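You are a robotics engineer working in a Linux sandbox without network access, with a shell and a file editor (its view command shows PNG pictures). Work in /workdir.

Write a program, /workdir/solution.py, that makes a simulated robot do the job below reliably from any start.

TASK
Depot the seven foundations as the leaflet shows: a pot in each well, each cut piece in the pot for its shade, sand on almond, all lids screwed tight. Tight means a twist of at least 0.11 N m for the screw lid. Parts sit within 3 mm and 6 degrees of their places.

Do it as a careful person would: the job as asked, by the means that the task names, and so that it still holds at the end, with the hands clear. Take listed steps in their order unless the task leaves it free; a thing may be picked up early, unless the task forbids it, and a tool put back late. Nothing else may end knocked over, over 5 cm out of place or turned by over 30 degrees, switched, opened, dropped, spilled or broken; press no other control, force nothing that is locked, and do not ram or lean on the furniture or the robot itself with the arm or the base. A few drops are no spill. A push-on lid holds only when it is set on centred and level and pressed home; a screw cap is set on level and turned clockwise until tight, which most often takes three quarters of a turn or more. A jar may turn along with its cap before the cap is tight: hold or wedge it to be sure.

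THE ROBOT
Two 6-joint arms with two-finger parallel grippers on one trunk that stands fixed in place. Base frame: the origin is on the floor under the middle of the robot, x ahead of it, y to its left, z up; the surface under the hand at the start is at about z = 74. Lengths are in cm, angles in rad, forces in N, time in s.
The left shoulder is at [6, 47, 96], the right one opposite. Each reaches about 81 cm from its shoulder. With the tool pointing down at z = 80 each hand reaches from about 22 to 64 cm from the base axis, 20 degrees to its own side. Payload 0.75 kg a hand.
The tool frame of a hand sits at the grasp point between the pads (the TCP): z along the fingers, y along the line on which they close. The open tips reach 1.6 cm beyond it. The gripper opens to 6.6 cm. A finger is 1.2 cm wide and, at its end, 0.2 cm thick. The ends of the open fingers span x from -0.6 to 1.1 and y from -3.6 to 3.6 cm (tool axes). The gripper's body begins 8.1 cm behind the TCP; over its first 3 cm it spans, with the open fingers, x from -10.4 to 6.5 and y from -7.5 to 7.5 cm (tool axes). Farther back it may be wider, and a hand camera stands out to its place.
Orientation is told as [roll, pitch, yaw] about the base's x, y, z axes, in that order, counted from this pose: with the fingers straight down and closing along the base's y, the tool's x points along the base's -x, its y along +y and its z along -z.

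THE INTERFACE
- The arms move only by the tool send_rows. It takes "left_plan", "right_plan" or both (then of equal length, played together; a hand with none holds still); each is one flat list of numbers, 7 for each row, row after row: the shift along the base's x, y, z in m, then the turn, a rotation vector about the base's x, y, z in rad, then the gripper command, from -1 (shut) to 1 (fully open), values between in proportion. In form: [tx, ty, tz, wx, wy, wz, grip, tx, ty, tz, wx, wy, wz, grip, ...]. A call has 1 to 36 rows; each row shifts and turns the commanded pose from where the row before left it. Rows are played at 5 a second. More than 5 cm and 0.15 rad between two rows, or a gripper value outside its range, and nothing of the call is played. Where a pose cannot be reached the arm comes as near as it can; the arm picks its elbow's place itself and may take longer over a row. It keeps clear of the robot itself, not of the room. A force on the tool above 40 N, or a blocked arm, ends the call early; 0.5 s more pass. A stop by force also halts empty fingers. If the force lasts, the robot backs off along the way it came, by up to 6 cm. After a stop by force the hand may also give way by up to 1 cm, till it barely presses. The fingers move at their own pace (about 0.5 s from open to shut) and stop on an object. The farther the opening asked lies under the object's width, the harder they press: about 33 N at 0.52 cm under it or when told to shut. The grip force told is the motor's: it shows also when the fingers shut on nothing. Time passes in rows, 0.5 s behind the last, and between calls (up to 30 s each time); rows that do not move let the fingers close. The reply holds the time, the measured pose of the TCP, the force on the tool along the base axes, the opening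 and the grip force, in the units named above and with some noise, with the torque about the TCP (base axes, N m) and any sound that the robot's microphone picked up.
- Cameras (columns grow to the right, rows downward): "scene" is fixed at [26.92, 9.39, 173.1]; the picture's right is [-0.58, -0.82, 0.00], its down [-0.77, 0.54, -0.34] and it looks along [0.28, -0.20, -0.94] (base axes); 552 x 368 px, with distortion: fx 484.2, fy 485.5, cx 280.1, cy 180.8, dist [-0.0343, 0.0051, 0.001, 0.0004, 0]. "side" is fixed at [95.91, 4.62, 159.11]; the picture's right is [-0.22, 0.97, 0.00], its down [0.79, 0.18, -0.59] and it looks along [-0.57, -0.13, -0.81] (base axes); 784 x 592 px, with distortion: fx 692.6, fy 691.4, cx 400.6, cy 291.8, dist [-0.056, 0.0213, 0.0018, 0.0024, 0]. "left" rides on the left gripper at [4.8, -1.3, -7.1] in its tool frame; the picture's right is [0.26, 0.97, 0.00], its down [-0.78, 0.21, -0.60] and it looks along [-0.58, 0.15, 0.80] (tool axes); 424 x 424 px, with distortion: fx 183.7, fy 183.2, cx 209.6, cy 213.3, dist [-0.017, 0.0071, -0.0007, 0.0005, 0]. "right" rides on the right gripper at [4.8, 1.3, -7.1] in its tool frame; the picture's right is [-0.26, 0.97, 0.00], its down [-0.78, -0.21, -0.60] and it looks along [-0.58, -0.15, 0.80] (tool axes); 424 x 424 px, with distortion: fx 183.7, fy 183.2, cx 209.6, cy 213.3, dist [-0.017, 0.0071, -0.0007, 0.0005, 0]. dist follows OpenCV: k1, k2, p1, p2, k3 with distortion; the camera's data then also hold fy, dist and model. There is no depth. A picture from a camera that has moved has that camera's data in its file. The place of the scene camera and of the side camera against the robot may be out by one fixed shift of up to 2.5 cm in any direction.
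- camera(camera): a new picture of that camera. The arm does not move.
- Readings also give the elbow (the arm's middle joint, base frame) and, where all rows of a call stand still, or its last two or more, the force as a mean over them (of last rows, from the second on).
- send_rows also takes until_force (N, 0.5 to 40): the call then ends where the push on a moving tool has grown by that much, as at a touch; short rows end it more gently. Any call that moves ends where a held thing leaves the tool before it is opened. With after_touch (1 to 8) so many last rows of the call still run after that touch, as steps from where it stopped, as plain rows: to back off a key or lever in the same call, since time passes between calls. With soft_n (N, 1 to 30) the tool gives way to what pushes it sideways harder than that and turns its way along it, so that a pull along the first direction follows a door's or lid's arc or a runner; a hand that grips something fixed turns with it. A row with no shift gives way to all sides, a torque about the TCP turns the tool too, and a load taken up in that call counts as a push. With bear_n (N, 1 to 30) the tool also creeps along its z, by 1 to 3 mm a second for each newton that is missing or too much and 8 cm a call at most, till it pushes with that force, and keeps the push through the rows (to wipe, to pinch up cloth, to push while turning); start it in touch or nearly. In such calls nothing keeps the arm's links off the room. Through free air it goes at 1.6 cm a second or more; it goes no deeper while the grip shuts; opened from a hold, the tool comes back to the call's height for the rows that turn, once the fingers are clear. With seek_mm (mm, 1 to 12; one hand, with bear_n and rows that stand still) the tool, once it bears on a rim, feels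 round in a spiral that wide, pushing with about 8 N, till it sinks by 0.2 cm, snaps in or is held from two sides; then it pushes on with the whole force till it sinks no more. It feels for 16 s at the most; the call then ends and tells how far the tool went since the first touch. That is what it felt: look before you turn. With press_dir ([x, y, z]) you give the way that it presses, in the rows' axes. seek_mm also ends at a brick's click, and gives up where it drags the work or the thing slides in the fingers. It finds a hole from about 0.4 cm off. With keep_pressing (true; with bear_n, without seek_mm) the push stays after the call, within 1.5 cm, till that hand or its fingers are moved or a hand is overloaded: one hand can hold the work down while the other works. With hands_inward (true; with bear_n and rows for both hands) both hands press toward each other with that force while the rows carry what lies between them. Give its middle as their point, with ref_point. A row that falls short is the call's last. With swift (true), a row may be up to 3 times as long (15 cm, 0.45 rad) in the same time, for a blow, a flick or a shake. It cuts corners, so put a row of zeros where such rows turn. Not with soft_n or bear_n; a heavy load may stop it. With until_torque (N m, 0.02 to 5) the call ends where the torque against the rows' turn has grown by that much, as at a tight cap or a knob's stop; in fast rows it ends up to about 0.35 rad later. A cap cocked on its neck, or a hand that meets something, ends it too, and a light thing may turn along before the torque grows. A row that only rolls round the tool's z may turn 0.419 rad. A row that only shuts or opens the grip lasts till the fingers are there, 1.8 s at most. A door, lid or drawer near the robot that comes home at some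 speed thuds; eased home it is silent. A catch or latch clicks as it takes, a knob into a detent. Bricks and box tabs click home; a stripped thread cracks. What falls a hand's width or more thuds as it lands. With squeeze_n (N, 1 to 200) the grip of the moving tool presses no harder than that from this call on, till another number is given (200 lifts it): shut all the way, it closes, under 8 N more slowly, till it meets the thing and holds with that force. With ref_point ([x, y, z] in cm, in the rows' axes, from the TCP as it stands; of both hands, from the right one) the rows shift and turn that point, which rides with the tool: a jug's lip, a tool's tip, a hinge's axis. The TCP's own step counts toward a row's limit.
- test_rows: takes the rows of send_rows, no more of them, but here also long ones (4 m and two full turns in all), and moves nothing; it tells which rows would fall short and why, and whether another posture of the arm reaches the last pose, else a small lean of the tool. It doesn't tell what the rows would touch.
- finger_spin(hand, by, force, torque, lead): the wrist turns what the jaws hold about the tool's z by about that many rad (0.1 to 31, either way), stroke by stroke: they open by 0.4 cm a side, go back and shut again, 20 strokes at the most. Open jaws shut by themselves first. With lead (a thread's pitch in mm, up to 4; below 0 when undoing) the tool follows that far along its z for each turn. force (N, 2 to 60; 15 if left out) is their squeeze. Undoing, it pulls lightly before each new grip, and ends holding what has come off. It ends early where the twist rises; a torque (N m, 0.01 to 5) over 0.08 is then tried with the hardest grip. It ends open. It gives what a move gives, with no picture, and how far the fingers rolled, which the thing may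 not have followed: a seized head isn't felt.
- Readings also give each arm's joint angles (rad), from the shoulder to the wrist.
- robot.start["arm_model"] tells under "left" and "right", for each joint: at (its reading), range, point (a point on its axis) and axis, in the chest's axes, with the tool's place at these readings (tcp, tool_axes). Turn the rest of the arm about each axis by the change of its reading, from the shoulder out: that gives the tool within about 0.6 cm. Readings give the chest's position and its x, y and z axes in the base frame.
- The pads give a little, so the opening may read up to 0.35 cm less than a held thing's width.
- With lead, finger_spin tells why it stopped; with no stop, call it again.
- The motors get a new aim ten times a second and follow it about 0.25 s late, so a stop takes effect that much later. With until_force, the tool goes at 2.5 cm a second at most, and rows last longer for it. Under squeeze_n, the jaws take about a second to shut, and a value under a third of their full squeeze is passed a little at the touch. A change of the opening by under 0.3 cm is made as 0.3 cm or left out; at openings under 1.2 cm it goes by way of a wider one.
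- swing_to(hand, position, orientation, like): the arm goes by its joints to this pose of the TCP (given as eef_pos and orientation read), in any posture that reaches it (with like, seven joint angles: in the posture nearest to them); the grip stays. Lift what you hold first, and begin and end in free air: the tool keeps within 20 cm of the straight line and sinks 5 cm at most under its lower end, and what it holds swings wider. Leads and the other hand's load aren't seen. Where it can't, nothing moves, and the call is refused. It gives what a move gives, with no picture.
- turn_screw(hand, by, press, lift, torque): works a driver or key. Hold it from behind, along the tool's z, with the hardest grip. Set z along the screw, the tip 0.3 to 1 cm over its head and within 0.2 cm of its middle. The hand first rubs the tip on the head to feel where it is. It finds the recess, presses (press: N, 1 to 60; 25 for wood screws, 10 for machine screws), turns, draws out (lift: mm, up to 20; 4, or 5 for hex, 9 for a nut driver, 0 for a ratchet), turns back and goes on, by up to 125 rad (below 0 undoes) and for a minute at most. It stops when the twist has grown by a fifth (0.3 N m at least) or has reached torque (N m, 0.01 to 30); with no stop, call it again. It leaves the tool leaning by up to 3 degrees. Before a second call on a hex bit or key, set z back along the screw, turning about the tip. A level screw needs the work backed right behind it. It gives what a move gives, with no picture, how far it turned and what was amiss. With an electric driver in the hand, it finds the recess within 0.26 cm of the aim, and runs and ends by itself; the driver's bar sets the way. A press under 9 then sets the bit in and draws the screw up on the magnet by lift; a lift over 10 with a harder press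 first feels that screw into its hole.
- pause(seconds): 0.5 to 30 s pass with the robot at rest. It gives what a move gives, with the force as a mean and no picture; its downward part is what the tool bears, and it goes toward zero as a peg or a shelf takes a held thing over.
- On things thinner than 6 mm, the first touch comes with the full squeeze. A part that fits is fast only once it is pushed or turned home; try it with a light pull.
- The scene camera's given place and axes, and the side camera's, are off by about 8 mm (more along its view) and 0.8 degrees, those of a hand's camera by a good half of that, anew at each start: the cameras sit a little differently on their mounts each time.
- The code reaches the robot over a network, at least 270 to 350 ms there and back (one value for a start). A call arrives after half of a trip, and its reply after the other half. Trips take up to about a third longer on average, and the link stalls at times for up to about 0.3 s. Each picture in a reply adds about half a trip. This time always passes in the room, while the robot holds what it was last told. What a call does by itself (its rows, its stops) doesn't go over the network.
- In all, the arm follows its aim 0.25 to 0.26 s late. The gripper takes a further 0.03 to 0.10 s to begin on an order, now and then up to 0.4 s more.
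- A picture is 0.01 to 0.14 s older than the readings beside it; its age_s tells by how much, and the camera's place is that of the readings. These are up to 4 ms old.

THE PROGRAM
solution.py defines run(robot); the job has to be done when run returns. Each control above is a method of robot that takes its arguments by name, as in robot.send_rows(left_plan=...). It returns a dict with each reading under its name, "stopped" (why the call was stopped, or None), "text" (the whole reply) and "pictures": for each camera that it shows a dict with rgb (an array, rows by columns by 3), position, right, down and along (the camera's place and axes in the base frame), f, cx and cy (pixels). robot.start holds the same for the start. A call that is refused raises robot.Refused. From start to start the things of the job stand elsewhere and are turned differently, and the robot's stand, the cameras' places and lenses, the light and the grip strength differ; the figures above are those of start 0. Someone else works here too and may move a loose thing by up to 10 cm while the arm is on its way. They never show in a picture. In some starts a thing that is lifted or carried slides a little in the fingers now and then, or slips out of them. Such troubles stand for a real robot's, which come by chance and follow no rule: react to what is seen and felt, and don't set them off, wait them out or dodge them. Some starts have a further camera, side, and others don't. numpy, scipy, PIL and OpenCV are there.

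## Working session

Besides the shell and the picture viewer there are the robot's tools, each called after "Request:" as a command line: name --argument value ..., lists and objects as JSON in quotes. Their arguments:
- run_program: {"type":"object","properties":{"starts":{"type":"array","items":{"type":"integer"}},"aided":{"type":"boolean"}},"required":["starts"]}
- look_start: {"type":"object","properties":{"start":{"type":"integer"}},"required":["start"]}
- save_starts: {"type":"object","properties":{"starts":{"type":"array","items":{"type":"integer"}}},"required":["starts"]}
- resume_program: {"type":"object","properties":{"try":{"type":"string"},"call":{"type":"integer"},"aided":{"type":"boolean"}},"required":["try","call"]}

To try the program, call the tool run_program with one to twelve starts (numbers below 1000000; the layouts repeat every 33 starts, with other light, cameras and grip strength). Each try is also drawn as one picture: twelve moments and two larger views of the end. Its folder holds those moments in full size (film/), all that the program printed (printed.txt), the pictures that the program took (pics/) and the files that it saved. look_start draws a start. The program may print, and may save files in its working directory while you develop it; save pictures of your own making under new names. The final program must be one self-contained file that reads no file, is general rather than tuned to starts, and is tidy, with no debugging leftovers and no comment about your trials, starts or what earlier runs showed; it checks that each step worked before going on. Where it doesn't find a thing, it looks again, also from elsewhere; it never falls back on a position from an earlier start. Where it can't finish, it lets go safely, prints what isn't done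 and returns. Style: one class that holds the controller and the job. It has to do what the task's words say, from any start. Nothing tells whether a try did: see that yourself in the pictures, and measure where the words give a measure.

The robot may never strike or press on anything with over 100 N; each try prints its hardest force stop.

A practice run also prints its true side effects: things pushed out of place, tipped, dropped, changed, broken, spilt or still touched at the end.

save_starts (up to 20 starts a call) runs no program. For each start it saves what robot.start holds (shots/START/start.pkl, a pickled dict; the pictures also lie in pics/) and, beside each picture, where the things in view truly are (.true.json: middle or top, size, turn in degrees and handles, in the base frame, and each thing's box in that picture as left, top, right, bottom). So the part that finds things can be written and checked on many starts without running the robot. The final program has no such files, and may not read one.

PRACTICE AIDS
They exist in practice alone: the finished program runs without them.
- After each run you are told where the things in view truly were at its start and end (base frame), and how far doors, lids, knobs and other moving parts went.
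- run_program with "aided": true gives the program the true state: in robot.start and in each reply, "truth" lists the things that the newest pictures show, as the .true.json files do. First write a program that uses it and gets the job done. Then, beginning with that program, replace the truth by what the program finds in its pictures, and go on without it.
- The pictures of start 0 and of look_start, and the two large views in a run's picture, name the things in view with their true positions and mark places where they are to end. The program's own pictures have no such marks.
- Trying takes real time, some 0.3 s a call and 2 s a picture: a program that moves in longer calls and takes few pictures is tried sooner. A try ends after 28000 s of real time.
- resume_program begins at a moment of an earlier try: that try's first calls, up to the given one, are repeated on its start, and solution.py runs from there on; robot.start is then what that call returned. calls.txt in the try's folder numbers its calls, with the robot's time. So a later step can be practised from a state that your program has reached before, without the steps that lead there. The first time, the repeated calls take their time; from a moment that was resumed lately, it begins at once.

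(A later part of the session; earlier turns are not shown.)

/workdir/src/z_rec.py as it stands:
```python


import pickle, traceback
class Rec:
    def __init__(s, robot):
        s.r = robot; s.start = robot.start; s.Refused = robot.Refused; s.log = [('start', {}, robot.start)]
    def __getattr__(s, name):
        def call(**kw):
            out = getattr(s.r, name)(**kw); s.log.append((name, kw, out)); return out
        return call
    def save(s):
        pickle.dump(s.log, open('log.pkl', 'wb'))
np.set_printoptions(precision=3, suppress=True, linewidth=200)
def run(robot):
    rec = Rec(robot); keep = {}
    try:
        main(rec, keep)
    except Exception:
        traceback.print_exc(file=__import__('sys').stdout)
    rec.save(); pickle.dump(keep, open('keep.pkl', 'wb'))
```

```bash
cd /workdir && ls && wc -l src/*.py && cat mk.sh && cat src/a_geo.py
```

```text
ba.pkl
ba2.pkl
cam.py
dv.py
e2.py
e3.py
e4.py
e5.py
e6.py
edge.py
exbase.py
fix.py
kin.py
mk.sh
mont.py
mount.pkl
mounts.pkl
pics
rows.pkl
runs
shots
solution.py
src
start0
summ.py
t1.py
t10.py
t11.py
t12.py
t13.py
t14.py
t15.py
t16.py
t17.py
t18.py
t19.py
t2.py
t20.py
t21.py
t22.py
t23.py
t24.py
t3.py
t4.py
t5.py
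t6.py
t7.py
t8.py
t9.py
tr.py
up.py
v
  366 src/a_geo.py
  168 src/b_obj.py
  276 src/c_ctl.py
   20 src/z_rec.py
  830 total
#!/bin/bash
# usage: mk.sh main.py  -> practice build
cd /workdir; cat src/a_geo.py src/b_*.py src/c_*.py src/d_*.py $1 src/z_rec.py 2>/dev/null > solution.py; python -c "import ast;ast.parse(open('/workdir/solution.py').read())"; wc -l solution.py
"""Depot seven foundations: pots into the palette's wells, pieces into the pots, lids screwed on.

Lengths are in cm and angles in rad.  A pose is a 4 x 4 matrix; a twist is a shift followed by a
rotation vector.  The work frame is the palette's: its origin lies under the middle of the row of
wells, y runs along the row and z is the height above the floor.
"""
import itertools
from types import SimpleNamespace as Record

import cv2
import numpy as np
from numpy.linalg import inv, norm
from scipy.spatial.transform import Rotation

X, Y, Z = np.eye(3)
DOWN = np.diag([-1.0, 1.0, -1.0])

# The work place.
TABLE_Z, MAT_Z, PALETTE_Z, RACK_Z, STICK_Z = 74.0, 74.8, 76.0, 76.95, 81.0
MAT = (-15.18, 12.85, -28.0, 28.0)
PALETTE = (-4.62, 2.64, -18.62, 18.62)
RACK = (7.4, 11.8, -17.2, 17.2)
SWATCH = (-3.27, -2.29, 1.785)
WELL_Y = 6.3 * (2.5 - np.arange(6))
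WELL_HALF, WELL_DEPTH = 1.865, 0.85
STICK_X, STICK_Y, STICK_RADIUS = 9.59, 5.0 * (3 - np.arange(7)), 0.97

# The arms.  Joints: azimuth, shoulder, elbow, forearm roll, wrist pitch, spin.
UPPER_ARM, FOREARM, HAND = np.array([5.955, 0.0, 30.0]), 30.0, 19.97
REACH = 59.0
JOINT_LOW = np.array([-2.6, -1.6, 0.3, -2.9, 0.25, -2.95])
JOINT_HIGH = np.array([2.6, 1.15, 2.9, 2.9, 2.1, 2.95])
FRICTION_BAND = np.array([2.8, 13.0, 6.0, 2.5, 3.0, 3.0]) * 1e-3
SAG, SAG_DOUBT = np.array([0, 0.3, 0.4, 0.5, 0, 0]) * 1e-3, np.array([0.01, 0.15, 0.2, 1.0, 1.0, 0.01]) * 1e-3
AIM_DOUBT = np.array([0.4, 0.4, 0.6, 0.012, 0.012, 0.008])
LOCAL_ERROR = np.array([0.05, 0.05, 0.05, 0.003, 0.003, 0.003])
OPEN = 6.6
TIP = np.array([0.31, 0.0, 1.66])
MOUNT = {"left": (4.8, -1.27, -7.05, -0.544, -0.418, 1.264), "right": (4.8, 1.27, -7.05, -0.448, -0.583, 1.759)}


# ---------------------------------------------------------------- poses and kinematics

def turn(vector):
    return cv2.Rodrigues(np.asarray(vector, float))[0]


def pose(position=(0, 0, 0), rotation=np.eye(3)):
    result = np.eye(4)
    result[:3, :3], result[:3, 3] = rotation, position
    return result


def carry(frame, points):
    return np.asarray(points, float) @ frame[:3, :3].T + frame[:3, 3]


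def nudge(frame, twist, pivot=None):
    """The pose turned about the pivot (its own origin by default) and shifted."""
    pivot = frame[:3, 3] if pivot is None else pivot
    rotation = turn(twist[3:])
    return pose(pivot + rotation @ (frame[:3, 3] - pivot) + twist[:3], rotation @ frame[:3, :3])


def shifted(frame, shift):
    return pose(frame[:3, 3] + shift, frame[:3, :3])


def twist_between(start, end):
    return np.r_[end[:3, 3] - start[:3, 3], Rotation.from_matrix(end[:3, :3] @ start[:3, :3].T).as_rotvec()]


def pointing(yaw, lean):
    """Tool axes with the fingers down, then leaning forward, then turned about the vertical."""
    return turn(yaw * Z) @ turn(-lean * Y) @ DOWN


def spread(shift, angle):
    """Covariance of a twist from its standard deviations."""
    return np.diag(np.r_[np.broadcast_to(shift, 3), np.broadcast_to(angle, 3)] ** 2.0)


def forward(q):
    """Pose of the tool in the shoulder's frame."""
    axes = turn(q[0] * Z) @ turn(q[1] * Y)
    elbow = axes @ UPPER_ARM
    axes = axes @ turn(q[2] * Y)
    wrist = elbow + FOREARM * axes[:, 2]
    axes = axes @ turn(q[3] * Z) @ turn(q[4] * Y) @ turn(q[5] * Z)
    return pose(wrist + HAND * axes[:, 2], axes)


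def wrist_of(tool):
    return tool[:3, 3] - HAND * tool[:3, 2]


def arm_angles(wrist):
    """The first three joints, elbow up, for a place of the wrist."""
    upper, crank = norm(UPPER_ARM), np.arctan2(UPPER_ARM[0], UPPER_ARM[2])
    span = np.clip(norm(wrist), 1.0, upper + FOREARM - 1e-6)
    lift = np.arccos((upper ** 2 + span ** 2 - FOREARM ** 2) / (2 * upper * span))
    bend = np.arccos((span ** 2 - upper ** 2 - FOREARM ** 2) / (2 * upper * FOREARM))
    slope = np.arctan2(norm(wrist[:2]), wrist[2])
    return np.array([np.arctan2(wrist[1], wrist[0]), slope - lift - crank, bend + crank])


def backward(tool):
    """Joints for a pose of the tool in the shoulder's frame."""
    q = arm_angles(wrist_of(tool))
    rest = (turn(q[0] * Z) @ turn((q[1] + q[2]) * Y)).T @ tool[:3, :3]
    return np.r_[q, np.arctan2(rest[1, 2], rest[0, 2]), np.arccos(np.clip(rest[2, 2], -1, 1)),
                 np.arctan2(rest[2, 1], -rest[2, 0])]


def jacobian(function, q):
    base = function(q)
    return np.array([twist_between(base, function(q + step)) for step in 1e-5 * np.eye(len(q))]).T / 1e-5


# ---------------------------------------------------------------- pictures

def make_view(picture):
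    axes = np.array([picture["right"], picture["down"], picture["along"]], float).T
    u, _, vt = np.linalg.svd(axes)
    rgb = np.asarray(picture["rgb"], np.float32)
    return Record(pose=pose(picture["position"], u @ vt), rgb=rgb, grey=rgb.mean(2),
                  focal=np.array([picture["f"], picture.get("fy", picture["f"])]),
                  centre=np.array([picture["cx"], picture["cy"]]), lens=np.array(picture.get("dist", np.zeros(5))),
                  hidden=np.zeros(rgb.shape[:2], np.uint8))


def altered(record, **changes):
    return Record(**{**vars(record), **changes})


def project(view, points):
    local = (points - view.pose[:3, 3]) @ view.pose[:3, :3]
    depth = np.maximum(local[..., 2], 1e-3)
    x, y = local[..., 0] / depth, local[..., 1] / depth
    k1, k2, p1, p2 = view.lens[:4]
    r2 = np.minimum(x * x + y * y, 4.0)
    scale = 1 + r2 * (k1 + r2 * k2)
    pixels = np.stack([x * scale + 2 * p1 * x * y + p2 * (r2 + 2 * x * x),
                       y * scale + 2 * p2 * x * y + p1 * (r2 + 2 * y * y)], -1)
    return np.clip(pixels * view.focal + view.centre, -4000, 4000)


def sample(image, pixels, method=cv2.INTER_CUBIC):
    flat = pixels.reshape(-1, 2).astype(np.float32)
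    padded = np.concatenate([flat, np.zeros((1024 - len(flat) % 1024, 2), np.float32)]).reshape(-1, 1024, 2)
    values = cv2.remap(image, padded, None, method, borderMode=cv2.BORDER_REPLICATE)
    return values.reshape((-1,) + image.shape[2:])[:len(flat)].reshape(pixels.shape[:-1] + image.shape[2:])


def in_sight(view, pixels, margin=3):
    size = np.array(view.grey.shape[::-1])
    inside = ((pixels > margin) & (pixels < size - 1 - margin)).all(-1)
    return inside & (sample(view.hidden, pixels, cv2.INTER_NEAREST) == 0)


def hide(view, hulls, margin=3):
    """A copy of the view in which the given convex bodies are masked."""
    mask = np.zeros_like(view.hidden)
    for points in hulls:
        if ((points - view.pose[:3, 3]) @ view.pose[:3, 2]).max() > 1:
            cv2.fillConvexPoly(mask, cv2.convexHull(project(view, points).round().astype(np.int32)), 1)
    return altered(view, hidden=view.hidden | cv2.dilate(mask, np.ones((2 * margin + 1,) * 2, np.uint8)))


def white_balance(views):
    """Gains that turn the palette's white into a neutral 200."""
    spots = np.array([(x, y, PALETTE_Z) for x in (-1, 0, 1) for y in (WELL_Y[1:] + WELL_Y[:-1]) / 2])
    colours = [sample(view.rgb, project(view, spots))[in_sight(view, project(view, spots))] for view in views]
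    return np.float32(200 / np.median(np.concatenate(colours), 0))


def plane_grid(area, height, step):
    x, y = np.meshgrid(np.arange(area[0], area[1], step), np.arange(area[2], area[3], step), indexing="ij")
    return np.stack([x, y, np.full_like(x, height)], -1)


# ---------------------------------------------------------------- edge models
# An edge model has one row for each sample: its point, the edge's direction and the brighter side.

def line_edge(start, end, bright, count, trim=0.05):
    start, end = np.array(start, float), np.array(end, float)
    points = start + np.linspace(trim, 1 - trim, count)[:, None] * (end - start)
    return np.c_[points, np.tile(np.r_[(end - start) / norm(end - start), bright], (count, 1))]


def rectangle_edges(area, height, inward, step, trim):
    x0, x1, y0, y1 = area
    corners = np.array([[x0, y0, height], [x1, y0, height], [x1, y1, height], [x0, y1, height]])
    edges = []
    for start, end in zip(corners, np.roll(corners, -1, 0)):
        length = norm(end - start)
        edges.append(line_edge(start, end, inward * np.cross(Z, end - start) / length,
                               max(2, int(length / step)), min(trim / length, 0.35)))
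    return np.concatenate(edges)


def circle(radius, count):
    """An outline: points and outward normals."""
    angles = (np.arange(count) + 0.5) * 2 * np.pi / count
    normals = np.c_[np.cos(angles), np.sin(angles), np.zeros(count)]
    return radius * normals, normals


def rounded_rectangle(area, radius, step):
    """An outline: points and outward normals."""
    x0, x1, y0, y1 = np.add(area, (radius, -radius, radius, -radius))
    corners = np.array([[x1, y0, 0], [x1, y1, 0], [x0, y1, 0], [x0, y0, 0]])
    cores, angles = [], []
    for k, (start, end) in enumerate(zip(corners, np.roll(corners, -1, 0))):
        count = int(norm(end - start) / step) + 2
        cores += [*np.linspace(start, end, count), end, end, end]
        angles += [90 * k] * count + [90 * k + 20, 90 * k + 45, 90 * k + 70]
    normals = np.c_[np.cos(np.radians(angles)), np.sin(np.radians(angles)), np.zeros(len(angles))]
    return np.array(cores) + radius * normals, normals


def silhouette(outline, low, high, eye, bright=-1):
    """Edges of a prism where its surface turns away from the eye; bright is -1 if the prism is the brighter."""
    points, normals = outline
    facing = ((eye - points) * normals).sum(1) > 0
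    edges = [np.c_[points + height * Z, np.cross(Z, normals), bright * (normals + cap * Z)]
             [facing != (cap * (eye[2] - height) > 0)] for height, cap in ((low, -1), (high, 1))]
    for index in np.flatnonzero(facing != np.roll(facing, 1)):
        point, normal = (points[index] + points[index - 1]) / 2, normals[index] + normals[index - 1]
        edges.append(line_edge(point + low * Z, point + high * Z, bright * normal, 3, 0.25))
    return np.concatenate(edges)


def flanks(centre, radius, low, high, eye):
    """The two outlines of a dark upright cylinder."""
    away = (centre - eye) * (1, 1, 0)
    away, sine = away / (norm(away) + 1e-9), radius / max(norm(away), 1.01 * radius)
    normals = [side * np.cross(Z, away) * np.sqrt(1 - sine ** 2) - away * sine for side in (1, -1)]
    return np.concatenate([line_edge(centre + radius * n + low * Z, centre + radius * n + high * Z, n, 6) for n in normals])


def resolved(edges, room, eye):
    """The edges that the eye can tell from a neighbouring edge which lies off them by room."""
    sight = edges[:, :3] - eye
    across = np.cross(sight, edges[:, 3:6])
    return edges[np.abs((across * room).sum(1)) > 0.02 * norm(across, axis=1) * norm(sight, axis=1)]


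MAT_OUTLINE = rounded_rectangle(MAT, 1.5, 1.0)
BORDER_EDGES = rectangle_edges(PALETTE, PALETTE_Z, 1, 0.6, 1.9)
SWATCH_EDGES = np.concatenate([rectangle_edges((*SWATCH[:2], y - SWATCH[2], y + SWATCH[2]), PALETTE_Z, -1, 0.45, 0.3)
                               for y in WELL_Y])
WELL_EDGES = np.concatenate([rectangle_edges((-WELL_HALF, WELL_HALF, y - WELL_HALF, y + WELL_HALF), PALETTE_Z, -1, 0.5, 0.45)
                             for y in WELL_Y])
PALETTE_EDGES = np.concatenate([BORDER_EDGES, SWATCH_EDGES, WELL_EDGES])


def rough_fixture_edges(eye):
    return np.concatenate([PALETTE_EDGES, silhouette(MAT_OUTLINE, TABLE_Z + 0.25, MAT_Z, eye, 1)])


def fixture_edges(eye):
    side_shows = (((eye - BORDER_EDGES[:, :3]) * BORDER_EDGES[:, 6:]).sum(1) < 0)[:, None]
    return np.concatenate([
        silhouette(MAT_OUTLINE, TABLE_Z + 0.25, MAT_Z, eye, 1),
        resolved(BORDER_EDGES, np.where(side_shows, (PALETTE_Z - MAT_Z) * Z, 0.9 * BORDER_EDGES[:, 6:]), eye),
        resolved(SWATCH_EDGES, SWATCH_EDGES[:, 6:] * (0.55, 1.5, 0), eye),
        resolved(WELL_EDGES, WELL_EDGES[:, 6:] * np.where(WELL_EDGES[:, :1] < 0, (0.4, 0.9, 0), (0.75, 0.9, 0)), eye),
        *(flanks(np.array([STICK_X, y, 0]), STICK_RADIUS, RACK_Z + 1.0, STICK_Z - 0.5, eye) for y in STICK_Y)])


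def finger_edges(width):
    """Outlines of both fingers in the tool's frame."""
    edges = []
    for side in (1, -1):
        near, far, far_root, outer, outer_root = np.array(
            [[0.793, 0, 1.68], [-0.166, 0, 1.656], [-2.406, 0.615, -4.5], [0.793, 0.21, 1.68], [1.543, 1.771, -2]]
        ) * (1, side, 1) + side * width / 2 * Y
        edges += [line_edge(far, far_root, -side * Y, 24, 0.03), line_edge(outer, outer_root, Z, 24, 0.03),
                  line_edge(near, far, -side * Y, 8, 0.25)]
    return np.concatenate(edges)


def finger_hulls(width):
    hull = np.array([[0.8, 0, 1.68], [0.8, 0.21, 1.68], [-0.17, 0, 1.66], [-2.4, 0.6, -4.5], [-3, 0.8, -6.3],
                     [1.54, 1.77, -2], [2.2, 3.6, -2.6], [2.2, 7, -2.6], [1.8, 0.5, -4.5], [-1, 1, -7.5], [0, 7, -6]])
    return [(hull + width / 2 * Y) * (1, side, 1) for side in (1, -1)]


# ---------------------------------------------------------------- fitting models to pictures

def edge_pixels(view, frame, edges):
    """Visible samples of an edge model: points, pixels and normals toward the brighter side."""
    points = carry(frame, edges[:, :3])
    pixels = project(view, points)
    along = project(view, carry(frame, edges[:, :3] + 0.01 * edges[:, 3:6])) - pixels
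    bright = project(view, carry(frame, edges[:, :3] + 0.01 * edges[:, 6:9])) - pixels
    normals = np.c_[-along[:, 1], along[:, 0]] / (norm(along, axis=1, keepdims=True) + 1e-12)
    normals *= np.where((normals * bright).sum(1) < 0, -1, 1)[:, None]
    seen = in_sight(view, pixels) & ((points - view.pose[:3, 3]) @ view.pose[:3, 2] > 1)
    return points[seen], pixels[seen], normals[seen], seen


def find_steps(image, pixels, normals, reach, least):
    """Offsets along the normals to the nearest strong rise in brightness, and whether there is one."""
    offsets = np.arange(-reach - 1.5, reach + 1.51, 0.5)
    across = np.c_[-normals[:, 1], normals[:, 0]]
    profile = sum(sample(image, (pixels + k * across)[:, None] + offsets[:, None] * normals[:, None])
                  for k in (-1, 0, 1)) / 3
    slope, offsets = (profile[:, 4:] - profile[:, :-4]) / 2, offsets[2:-2]
    best = np.argmax((slope * np.exp(-0.5 * (offsets / (1.5 * reach)) ** 2))[:, 1:-1], 1) + 1
    before, peak, after = (slope[np.arange(len(best)), best + k] for k in (-1, 0, 1))
    found = (peak >= before) & (peak >= after) & (peak > least)
    return np.where(found, offsets[best] + 0.25 * (before - after) / np.minimum(before - 2 * peak + after, -1e-6), 0), found


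def pixel_gradients(view, points, pixels, normals, pivot):
    """How far each sample moves along its normal for a twist of the body about the pivot."""
    by_shift = np.stack([((project(view, points + 1e-3 * axis) - pixels) * normals).sum(1) for axis in np.eye(3)], 1) / 1e-3
    return np.c_[by_shift, np.cross(points - pivot, by_shift)]


def fit_edges(views, shape, frame, covariance, reaches, pivot=None, least=3.0, noise=0.5):
    """Refine the pose of a body whose edge model is shape(eye), from a guess of the given covariance."""
    pivot = frame[:3, 3] if pivot is None else pivot
    prior, twist = inv(covariance), np.zeros(6)
    for reach in reaches:
        current, parts = nudge(frame, twist, pivot), []
        for view in views:
            edges = shape(carry(inv(current), view.pose[:3, 3]))
            points, pixels, normals, _ = edge_pixels(view, current, edges)
            parts.append((pixel_gradients(view, points, pixels, normals, pivot + twist[:3]),
                          *find_steps(view.grey, pixels, normals, reach, least)))
        gradients, offsets, found = (np.concatenate(column) for column in zip(*parts))
        step = np.zeros(6)
        for _ in range(4):
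            weights = found / (1 + ((offsets - gradients @ step) / (0.3 * reach)) ** 2) ** 2 / noise ** 2
            information = gradients.T @ (gradients * weights[:, None])
            step = np.linalg.solve(information + prior, gradients.T @ (weights * offsets) - prior @ twist)
        twist = twist + step
    matched = int((found & (np.abs(offsets - gradients @ step) < 1)).sum())
    return Record(pose=nudge(frame, twist, pivot), twist=twist, information=information, matched=matched,
                  share=matched / max(len(found), 1), covariance=inv(information + prior))


def search_fixture(view, centre, span, yaws, tilts):
    """Find the fixture in a picture whose camera pose is only roughly known.  Returns the best fit."""
    step, eye = 0.3, view.pose[:3, 3]
    half = np.array([6.0, 20.0])
    template = np.zeros((*np.ceil(2 * half / step).astype(int), 2), np.float32)
    np.add.at(template, tuple(((PALETTE_EDGES[:, :2] + half) / step).round().astype(int).T), PALETTE_EDGES[:, 6:8])
    grid = plane_grid((-half[0] - span, half[0] + span, -half[1] - span, half[1] + span), PALETTE_Z, step)
    guesses = []
    for yaw, roll, pitch in itertools.product(yaws, tilts, tilts):
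        frame = nudge(pose((*centre[:2], 0), turn(yaw * Z)), np.array([0, 0, 0, roll, pitch, 0]), eye)
        pixels = project(view, carry(frame, grid))
        flat = cv2.GaussianBlur(np.log(sample(view.grey, pixels, cv2.INTER_LINEAR) + 20), (0, 0), 1.0)
        slopes = np.dstack(np.gradient(flat))
        slopes *= (in_sight(view, pixels) / (norm(slopes, axis=2) + 0.02))[..., None]
        scores = cv2.matchTemplate(slopes.astype(np.float32), template, cv2.TM_CCORR)
        cell = np.unravel_index(scores.argmax(), scores.shape)
        guesses.append((scores.max(), frame @ pose((*(np.array(cell) * step - span), 0))))
    guesses.sort(key=lambda guess: -guess[0])
    fits = [fit_edges([view], rough_fixture_edges, frame, spread(2.0, 0.08), (8, 6, 4, 3, 2, 2, 1.5),
                      carry(frame, PALETTE_Z * Z)) for _, frame in guesses[:4]]
    return max(fits, key=lambda fit: fit.matched)
```

```bash
cd /workdir && cat src/b_obj.py && cat src/z_rec.py
```

```text
# ---------------------------------------------------------------- the loose things
# Each thing's frame lies in the middle of its underside, with z along its axis.

POT_HALF, POT_SHOULDER, POT_HEIGHT, POT_FLOOR = 1.8, 1.6, 2.33, 0.5
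NECK_OUTER, NECK_INNER = 1.55, 1.29
LID_RADIUS, LID_HEIGHT = 1.85, 1.1
PIECE_RADIUS, PIECE_HEIGHT = 0.9, 0.97
POT_BODY = rounded_rectangle((-1.815, 1.815, -1.815, 1.815), 0.42, 0.3)
POT_NECK = circle(NECK_OUTER, 44)
POT_BORE = circle(NECK_INNER, 40)[0], -circle(NECK_INNER, 40)[1]
LID_RIM, PIECE_RIM = circle(LID_RADIUS, 64), circle(PIECE_RADIUS, 40)


def pot_edges(eye):
    return np.concatenate([silhouette(POT_BODY, 0, POT_SHOULDER, eye), silhouette(POT_NECK, 1.75, POT_HEIGHT, eye),
                           silhouette(POT_BORE, 1.66, POT_HEIGHT, eye)])


def lid_edges(eye):
    return silhouette(LID_RIM, 0, LID_HEIGHT, eye, 1)


def piece_edges(eye):
    return silhouette(PIECE_RIM, 0, PIECE_HEIGHT, eye)


def blueness(rgb):
    return rgb @ np.float32([-1.3, 0, 2.0])


def lightness(rgb):
    return rgb @ np.float32([0.2, 0.3, 0.5])


def warmth(rgb):
    return 150 * (rgb[..., 0] - rgb[..., 2]) / (rgb.mean(-1) + 25)


POT = Record(name="pot", edges=pot_edges, contrast=blueness, least=1.0, outline=POT_BODY[0], height=POT_HEIGHT,
             width=2 * POT_HALF, yaws=np.radians(np.arange(0, 90, 7.5)), grip_height=1.22, squeeze=12)
LID = Record(name="lid", edges=lid_edges, contrast=lightness, least=1.5, outline=LID_RIM[0], height=LID_HEIGHT,
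             width=2 * LID_RADIUS, yaws=[0.0], grip_height=0.55, squeeze=12)
PIECE = Record(name="piece", edges=piece_edges, contrast=warmth, least=2.5, outline=PIECE_RIM[0], height=PIECE_HEIGHT,
               width=2 * PIECE_RADIUS, yaws=[0.0], grip_height=0.62, squeeze=3)


def hull_of(kind, frame):
    return carry(frame, np.r_[kind.outline, kind.outline + kind.height * Z])


def middle_of(kind, frame):
    return carry(frame, kind.height / 2 * Z)


def tilt_of(frame):
    return np.arccos(np.clip(frame[2, 2], -1, 1))


def yaw_of(frame):
    return np.arctan2(frame[1, 0] - frame[0, 1], frame[0, 0] + frame[1, 1])


def tinted(view, kind):
    return altered(view, grey=kind.contrast(view.rgb).astype(np.float32))


def beyond_mat(position):
    """Signed distance from the mat's edge and the direction away from the mat."""
    low, high = np.array([MAT[0], MAT[2]]) + 1.5, np.array([MAT[1], MAT[3]]) - 1.5
    away = position[:2] - np.clip(position[:2], low, high)
    return norm(away) - 1.5, np.r_[away / (norm(away) + 1e-9), 0]


def resting(kind, position, yaw, support):
    """Pose of a thing that stands on the "mat", on the "table" or aslant on the mat's "edge"."""
    axes = turn(yaw * Z)
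    if support != "edge":
        return pose((*position[:2], MAT_Z if support == "mat" else TABLE_Z), axes)
    distance, outward = beyond_mat(position)
    extent = (kind.outline @ axes.T @ outward).max()
    slope = np.arctan2(MAT_Z - TABLE_Z, max(distance, -0.5) + 0.96 * extent + 1e-9)
    return pose((*position[:2], TABLE_Z + extent * np.sin(slope)), turn(slope * np.cross(Z, outward)) @ axes)


def supports(position, doubt):
    distance = beyond_mat(position)[0]
    return [name for name, low, high in (("mat", -99, 0.1), ("table", 1.7, 999), ("edge", -0.5, 2.4))
            if low - doubt < distance < high + doubt]


def slope_field(view, kind, blur):
    """Gradients of the picture, with all clear edges counting alike."""
    slopes = np.dstack(np.gradient(cv2.GaussianBlur(view.grey, (0, 0), blur))[::-1])
    return (slopes * ((view.hidden == 0) / (norm(slopes, axis=2) + kind.least))[..., None]).astype(np.float32)


def scan(views, kind, frames, shifts):
    """Of the given poses, each moved by each of the shifts, the one whose edges agree best with the views."""
    scores = np.zeros((len(frames), len(shifts)))
    for view in views:
        field = slope_field(view, kind, 1.0)
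        for row, frame in zip(scores, frames):
            _, pixels, normals, _ = edge_pixels(view, frame, kind.edges(carry(inv(frame), view.pose[:3, 3]))[::2])
            moves = project(view, middle_of(kind, frame) + shifts) - project(view, middle_of(kind, frame))
            row += (sample(field, pixels + moves[:, None], cv2.INTER_LINEAR) * normals).sum((1, 2)) / (len(pixels) + 10)
    which, where = np.unravel_index(scores.argmax(), scores.shape)
    return shifted(frames[which], shifts[where])


def square_of_shifts(span, first=X, second=Y, step=0.12):
    steps = np.arange(-span, span + step / 2, step)
    return (steps[:, None, None] * first + steps[:, None] * second).reshape(-1, 3)


def measure(views, kind, position, span):
    """Fit a thing that stands within span of the position.  Returns the best fit."""
    views, fits = [tinted(view, kind) for view in views], []
    for support in supports(position, span):
        frame = scan(views, kind, [resting(kind, position, yaw, support) for yaw in kind.yaws], square_of_shifts(span))
        for reaches in ((3, 2), (2, 1.5)):
            middle = middle_of(kind, frame)
            guess = resting(kind, frame[:3, 3], yaw_of(frame), support)
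            guess = shifted(guess, (middle - middle_of(kind, guess)) * (1, 1, 0))
            lean = 0.03 if support == "edge" else 0.004
            fit = fit_edges(views, kind.edges, guess, spread((0.3, 0.3, 0.06), (lean, lean, 0.1)), reaches,
                            middle_of(kind, guess), kind.least)
            frame = fit.pose
        if support in supports(frame[:3, 3], 0.15):
            fits.append(altered(fit, support=support))
    return max(fits, key=lambda fit: fit.share - 0.02 * (fit.support == "edge"), default=None)


# ---------------------------------------------------------------- room for the hand

def hand_points(width):
    """Points on the surface of the fingers and of the gripper's body, in the tool's frame."""
    depth, across, outward = (part.ravel() for part in np.meshgrid(
        [0, 0.4, 0.8, 1.3, 2, 3, 4, 5.5, 7, 8.5, 9.7], np.linspace(0, 1, 4), [0, 1]))
    finger = np.c_[-0.17 - 0.364 * depth + across * (0.96 + 0.57 * depth),
                   width / 2 + 0.1 * depth + outward * (0.21 + 0.33 * depth), TIP[2] - depth]
    body = np.array(list(itertools.product(np.linspace(-10.4, 6.5, 7), np.linspace(-7.5, 7.5, 7), (-8.1, -13))))
    return np.r_[finger, finger * (1, -1, 1), body[(body[:, 0] > -6) | (np.abs(body[:, 1]) < 5.1)]]


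def above_block(points, area, top):
    """Distance of points from a block that stands on the table."""
    gaps = np.c_[np.maximum(area[0] - points[:, 0], points[:, 0] - area[1]),
                 np.maximum(area[2] - points[:, 1], points[:, 1] - area[3]), points[:, 2] - top]
    return norm(np.maximum(gaps, 0), axis=1) + np.minimum(gaps.max(1), 0)


def above_post(points, centre, radius, top):
    gaps = np.c_[norm(points[:, :2] - centre[:2], axis=1) - radius, points[:, 2] - top]
    return norm(np.maximum(gaps, 0), axis=1) + np.minimum(gaps.max(1), 0)


def from_thing(points, kind, frame):
    local = carry(inv(frame), points)
    if kind is POT:
        return above_block(local, (-POT_HALF, POT_HALF, -POT_HALF, POT_HALF), kind.height)
    return above_post(local, np.zeros(2), kind.width / 2, kind.height)


def from_leaflet(points):
    """Distance from the room that the leaflet may take up behind the rack."""
    return np.maximum((17.5 + 0.25 * (points[:, 2] - TABLE_Z) - points[:, 0]), np.abs(points[:, 1] + 1) - 24)


import pickle, traceback
class Rec:
    def __init__(s, robot):
        s.r = robot; s.start = robot.start; s.Refused = robot.Refused; s.log = [('start', {}, robot.start)]
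    def __getattr__(s, name):
        def call(**kw):
            out = getattr(s.r, name)(**kw); s.log.append((name, kw, out)); return out
        return call
    def save(s):
        pickle.dump(s.log, open('log.pkl', 'wb'))
np.set_printoptions(precision=3, suppress=True, linewidth=200)
def run(robot):
    rec = Rec(robot); keep = {}
    try:
        main(rec, keep)
    except Exception:
        traceback.print_exc(file=__import__('sys').stdout)
    rec.save(); pickle.dump(keep, open('keep.pkl', 'wb'))
```

```bash
cd /workdir && cat src/c_ctl.py
```

```text
class Depotter:
    """Controls both arms and does the job."""

    def __init__(self, robot):
        self.robot = robot
        self.arms = [self.make_arm(name) for name in ("left", "right")]
        self.left, self.right = self.arms
        self.things = []

    # ------------------------------------------------------------ arm model

    def make_arm(self, name):
        start = self.robot.start
        shoulder = np.array(start["arm_model"][name]["point"][1]) + start["chest position"]
        arm = Record(name=name, shoulder=shoulder, base=pose(shoulder), grip=OPEN, held=None,
                     mount=pose(MOUNT[name][:3], turn(MOUNT[name][3:])), errors=np.zeros(15),
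                     error_covariance=np.diag(np.r_[[0.05] * 6, [2.5] * 3, LOCAL_ERROR] ** 2),
                     lag=np.r_[np.zeros(6), SAG, FRICTION_BAND, np.zeros(6)], balance=np.ones(3, np.float32),
                     lag_covariance=np.diag(np.r_[AIM_DOUBT, SAG_DOUBT, 0.3 * FRICTION_BAND, [0.003] * 6] ** 2))
        self.read(arm, start)
        arm.aim = forward(arm.q - self.lag_terms(arm.q, np.zeros(6)) @ arm.lag[6:])
        return arm

    @staticmethod
    def read(arm, reply):
        axes = Rotation.from_euler("xyz", reply[arm.name + "_orientation"]).as_matrix() @ DOWN
        arm.q = backward(pose(np.array(reply[arm.name + "_eef_pos"]) - arm.shoulder, axes))
        arm.width = reply[arm.name + "_gripper_width"]

    @staticmethod
    def tool(arm, q=None, errors=None):
        """True pose of the tool.  The errors are joint offsets, a shift of the arm and a local twist."""
        errors = arm.errors if errors is None else errors
        nominal = arm.base @ forward((arm.q if q is None else q) + errors[:6])
        return nudge(shifted(nominal, errors[6:9]), errors[9:])

    @staticmethod
    def joints(arm, tool):
        nominal = shifted(nudge(tool, -arm.errors[9:]), -arm.errors[6:9])
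        return backward(inv(arm.base) @ nominal) - arm.errors[:6]

    def reaches(self, arm, tool, reach=REACH):
        if norm(wrist_of(tool) - arm.base[:3, 3] - arm.errors[6:9]) > reach + 1.2:
            return False
        q = self.joints(arm, tool)
        return bool(norm(wrist_of(forward(q))) < reach and (q > JOINT_LOW).all() and (q < JOINT_HIGH).all())

    # ------------------------------------------------------------ motion

    @staticmethod
    def lag_terms(q, side):
        """How sag under the hand's weight, friction and drift add to each commanded joint angle."""
        heights = [carry(forward(q + step), -10 * Z)[2] for step in np.r_[np.zeros((1, 6)), 1e-4 * np.eye(6)]]
        return np.c_[np.diag((heights[0] - np.array(heights[1:])) / 1e-4), -np.diag(side), np.eye(6)]

    def learn_lag(self, arm, start, side, noise):
        """Update the lag model from where the joints came to rest.  Its first part corrects the known aim."""
        moved = arm.q - start
        side = np.where((side == 0) & (np.abs(moved) > 0.002), np.sign(moved), side)
        aimed = backward(arm.aim)
        by_aim = inv(jacobian(forward, aimed))
        by_aim[:, 3:] = by_aim[:, 3:] @ arm.aim[:3, :3]
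        terms = np.c_[by_aim, self.lag_terms(arm.q, side)][side != 0]
        arm.lag_covariance[18:, 18:] += np.eye(6) * (0.004 ** 2 * norm(moved) + 0.0004 ** 2)
        gain = arm.lag_covariance @ terms.T @ inv(terms @ arm.lag_covariance @ terms.T + noise ** 2 * np.eye(len(terms)))
        arm.lag = arm.lag + gain @ ((arm.q - aimed)[side != 0] - terms @ arm.lag)
        arm.lag_covariance = arm.lag_covariance - gain @ terms @ arm.lag_covariance
        arm.aim = shifted(arm.aim, arm.lag[:3]) @ pose(rotation=turn(arm.lag[3:6]))
        arm.lag[:6] = 0

    def play(self, arm, path, width=None, hold=0, free=True, **options):
        """Follow a list of joint vectors, leading each joint by its lag.  True unless stopped."""
        arm.grip = arm.grip if width is None else float(np.clip(width, 0, OPEN))
        grip = 2 * arm.grip / OPEN - 1
        start, here, side, rows = arm.q, arm.q, np.zeros(6), []
        before = self.tool(arm)
        for q in path:
            moving = np.abs(q - here) > 0.0007
            side, here = np.where(moving, np.sign(q - here), side), np.where(moving, q, here)
            aim = forward(here - self.lag_terms(here, side) @ arm.lag[6:])
            step = twist_between(arm.aim, aim)
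            count = int(max(norm(step[:3]) / 4.8, norm(step[3:]) / 0.145)) + 1
            rows += [[*step[:3] / 100 / count, *step[3:] / count, grip]] * count
            arm.aim = aim
        rows += [[0] * 6 + [grip]] * max(hold, not rows)
        for first in range(0, len(rows), 36):
            plan = [float(value) for row in rows[first:first + 36] for value in row]
            arm.reply = self.robot.send_rows(**{arm.name + "_plan": plan}, **options)
            if arm.reply["stopped"]:
                break
        self.read(arm, arm.reply)
        if arm.reply["stopped"]:
            arm.aim = forward(arm.q)
            arm.lag_covariance[:6, :6] += np.diag((2 * AIM_DOUBT) ** 2)
        elif free and hold:
            self.learn_lag(arm, start, side, 0.0015)
        self.forget_local_error(arm, twist_between(before, self.tool(arm)))
        return not arm.reply["stopped"]

    @staticmethod
    def forget_local_error(arm, travel):
        keep = np.r_[np.ones(9), np.full(6, np.exp(-norm(travel[:3]) / 15 - norm(travel[3:]) / 1.0))]
        arm.errors = arm.errors * keep
        arm.error_covariance = arm.error_covariance * np.outer(keep, keep)
        arm.error_covariance[9:, 9:] += np.diag(LOCAL_ERROR ** 2 * (1 - keep[9:] ** 2))

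    @staticmethod
    def fractions(twist, step, ease):
        """Stations along a stretch, closer together toward its end if it is to be eased."""
        length = max(norm(twist[:3]) / step, norm(twist[3:]) / (0.035 * step))
        stations = np.linspace(0, 1, int(length * (1.6 if ease else 1)) + 2)[1:]
        return np.sin(stations * np.pi / 2) if ease else stations

    def line(self, arm, targets, step=2.0, start=None):
        """Joint path along straight lines through the target poses."""
        path, start = [], self.tool(arm) if start is None else start
        for index, target in enumerate(targets):
            twist = twist_between(start, target)
            if norm(twist) < 1e-6:
                continue
            path += [self.joints(arm, nudge(start, part * twist))
                     for part in self.fractions(twist, step, index == len(targets) - 1)]
            start = target
        return path

    def sweep(self, arm, start, end):
        """Joint path between two poses on which the wrist goes straight."""
        first, last = self.joints(arm, start), self.joints(arm, end)
        wrists = wrist_of(forward(first)), wrist_of(forward(last))
        size = np.r_[wrists[1] - wrists[0], np.abs(last - first)[3:].max(), 0, 0]
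        return [np.r_[arm_angles(wrists[0] + part * size[:3]), (first + part * (last - first))[3:]]
                for part in self.fractions(size, 3.6, True)]

    def move(self, arm, *targets, step=2.0, **options):
        return self.play(arm, self.line(arm, targets, step), **options)

    def settle(self, arm, target, level=0.04, height=0.08, angle=0.015, tries=6):
        """Bring the fingertips to the target within the given limits, moving as few joints as will do."""
        limits = np.array([level, level, height, angle, angle, angle])
        for _ in range(tries):
            error = twist_between(self.tool(arm) @ pose(TIP), target @ pose(TIP)) / limits
            if np.abs(error).max() < 1:
                return True
            effect = jacobian(lambda q: self.tool(arm, q) @ pose(TIP), arm.q) / limits[:, None]
            for joints in ([3, 4, 5], [1, 3, 4, 5], [0, 1, 3, 4, 5], [0, 1, 2, 3, 4, 5]):
                step = np.linalg.lstsq(effect[:, joints], error, rcond=None)[0]
                if np.abs(effect[:, joints] @ step - error).max() < 0.7:
                    break
            print("      settle", (error * limits * ([10] * 3 + [1000] * 3)).round(1), joints)
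            if not self.play(arm, [arm.q + np.eye(6)[:, joints] @ step], hold=2):
                break
        return False

    def room(self, points, ignore=()):
        """Least distance of the points from everything that stands on the table."""
        gaps = [above_block(points, RACK, RACK_Z), from_leaflet(points)]
        gaps += [above_post(points, np.array([STICK_X, y]), STICK_RADIUS, STICK_Z) for y in STICK_Y]
        gaps += [from_thing(points, thing.kind, thing.pose) for thing in self.things
                 if not any(thing is other for other in ignore)]
        return float(np.min(gaps))

    @staticmethod
    def headroom(points):
        """Least height of the points above the table, the mat and the palette."""
        return float(np.min([points[:, 2] - TABLE_Z, above_block(points, MAT, MAT_Z),
                             above_block(points, np.add(PALETTE, (-0.7, 0.7, -0.7, 0.7)), PALETTE_Z)]))

    def load_points(self, arm):
        points = hand_points(arm.width)
        return np.r_[points, hull_of(arm.held.kind, arm.hold)] if arm.held else points

    def travel(self, arm, target, **options):
        """Go to a pose in free air by the lowest way that clears everything."""
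        start, points = self.tool(arm), self.load_points(arm)
        ignore = [arm.held]
        for rise in (0, 2, 4, 6, 8, 11, 14):
            height = min(start[2, 3], target[2, 3]) + rise
            first, last = (self.within_reach(arm, shifted(end, max(height - end[2, 3], 0) * Z)) for end in (start, target))
            across = self.sweep(arm, first, last)
            swept = [carry(self.tool(arm, q), points) for q in across]
            ends = [min(self.room(part, ignore), self.headroom(part)) for part in (carry(start, points), carry(target, points))]
            if min(min(self.room(part, ignore), self.headroom(part)) for part in swept) > min(1.5, *np.add(ends, rise / 2 - 0.1)):
                break
        path = self.line(arm, [first]) + across + self.line(arm, [target], start=last)
        return self.play(arm, path, **{"hold": 2, **options})

    def within_reach(self, arm, tool):
        """The pose, drawn toward the shoulder if it lies too far out."""
        outward = wrist_of(tool) - arm.base[:3, 3] - arm.errors[6:9]
        return shifted(tool, -outward * max(1 - (REACH + 0.5) / norm(outward), 0) * (1, 1, 0))

    # ------------------------------------------------------------ calibration

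    def picture(self, name):
        return make_view(self.robot.camera(camera=name)["pictures"][name])

    def hand_view(self, arm, view=None, q=None):
        """The hand camera's picture at its pose in the work frame, with the fingers masked."""
        view = view or self.picture(arm.name)
        view = hide(altered(view, pose=arm.mount, rgb=view.rgb * arm.balance), finger_hulls(arm.width), 2)
        return altered(view, pose=self.tool(arm, q) @ arm.mount)

    def register(self, arm, view, q=None, search=False):
        """Correct the arm's model by where the view shows the fixture.  Returns the corrected view."""
        sensitivity = jacobian(lambda errors: self.tool(arm, q, errors), arm.errors)
        covariance = sensitivity @ arm.error_covariance @ sensitivity.T
        pivot = self.tool(arm, q)[:3, 3]
        bare = hide(view, [hull_of(thing.kind, thing.pose) for thing in self.things if thing is not arm.held]
                    + ([hull_of(arm.held.kind, self.tool(arm) @ arm.hold)] if arm.held else []))
        if search:
            found = search_fixture(view, np.zeros(2), 9, np.radians([-6, -3, 0, 3, 6]), np.radians([-4, 0, 4]))
            fit = fit_edges([view], fixture_edges, found.pose, spread(2.0, 0.08), (2, 1.5), pivot)
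            fit.twist = twist_between(pose(pivot), fit.pose @ pose(pivot))
        else:
            doubt = 25 * np.sqrt(np.trace(covariance[:3, :3])) + 200 * np.sqrt(np.trace(covariance[3:, 3:]))
            reaches = [reach for reach in (10, 7, 5, 4) if reach < 2 * doubt] + [3, 2, 1.5]
            fit = fit_edges([bare], fixture_edges, np.eye(4), 4 * covariance, reaches, pivot)
        view.fit = fit
        if fit.matched < (150 if search else 30) or fit.share < (0.6 if search else 0.45):
            return altered(view, registered=False)
        noise = inv(fit.information + inv(spread(10.0, 1.0))) + spread(0.01, 0.0005)
        seen = fit.twist if search else inv(fit.information + inv(spread(10.0, 1.0))) @ inv(fit.covariance) @ fit.twist
        gain = arm.error_covariance @ sensitivity.T @ inv(covariance + noise)
        arm.errors = arm.errors - gain @ seen
        arm.error_covariance = arm.error_covariance - gain @ sensitivity @ arm.error_covariance
        return altered(view, pose=self.tool(arm, q) @ arm.mount, registered=True)

    def look(self, arm):
        return self.register(arm, self.hand_view(arm))

    def find_fixture(self):
        """Set the work frame from a fixed camera."""
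        for name in ("scene", "side"):
            if name in self.robot.start["pictures"]:
                view = self.picture(name)
                fit = search_fixture(view, np.array([48.0, 0.0]), 28, np.radians(np.arange(-45, 46, 3)), [0])
                if fit.share > 0.4:
                    yaw = np.arctan2(fit.pose[1, 0], fit.pose[0, 0])
                    work = pose(carry(fit.pose, PALETTE_Z * Z) * (1, 1, 0), turn(yaw * Z))
                    for arm in self.arms:
                        arm.base = inv(work) @ pose(arm.shoulder)
                    return altered(view, pose=inv(fit.pose) @ view.pose)

    def park(self, arm):
        spot = carry(arm.base, (28, 0, 2))
        self.play(arm, self.sweep(arm, self.tool(arm), pose(spot, arm.base[:3, :3] @ DOWN)))

    def survey_poses(self, arm):
        """Poses from which the hand camera sees the fixture and this arm's half of the table."""
        side = 1 if arm is self.left else -1
        for x, y, z, yaw, lean in ((-13, 9, 93, 0, 0), (-17, 8, 90, -45, 10), (-8, 12, 88, -80, 10), (-4, 22, 92, -90, 0),
                                   (-19, 27, 93, -15, 0), (-4, 29, 93, -15, 0), (8, 27, 94, -20, 15), (-3, 12, 86, -10, 15)):
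            options = (pose((x - back, side * (y + back), z), pointing(np.radians(side * yaw), np.radians(lean)))
                       for back in range(15))
            yield next(tool for tool in options if self.reaches(arm, tool))

    def calibrate(self, arm):
        """Tour the survey poses; find the camera's mount from the fingers and the arm's errors from the fixture."""
        shots = []
        for target in self.survey_poses(arm):
            self.play(arm, self.sweep(arm, self.tool(arm), target), width=OPEN, hold=3)
            shots.append((self.picture(arm.name), arm.q))
        backdrop = np.percentile([view.grey for view, _ in shots], 75, axis=0).astype(np.float32)
        fingers = fit_edges([altered(shots[0][0], pose=arm.mount, grey=backdrop)], lambda eye: finger_edges(OPEN),
                            np.eye(4), spread(0.4, 0.005), (18, 14, 10, 6, 4, 3, 2, 2), arm.mount[:3, 3], least=6)
        arm.mount = inv(fingers.pose) @ arm.mount
        print(arm.name, "fingers", fingers.matched, round(fingers.share, 2), fingers.twist.round(3))
        for index, (view, q) in enumerate(shots):
            self.forget_local_error(arm, np.full(6, 100.0))
            view = self.register(arm, self.hand_view(arm, view, q), q, search=index < 3)
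            print("   ", view.registered, view.fit.matched, round(view.fit.share, 2), view.fit.twist.round(3))
        self.forget_local_error(arm, np.full(6, 100.0))
        arm.balance = white_balance([self.hand_view(arm, view, q) for view, q in shots])
        return [self.hand_view(arm, view, q) for view, q in shots]
```

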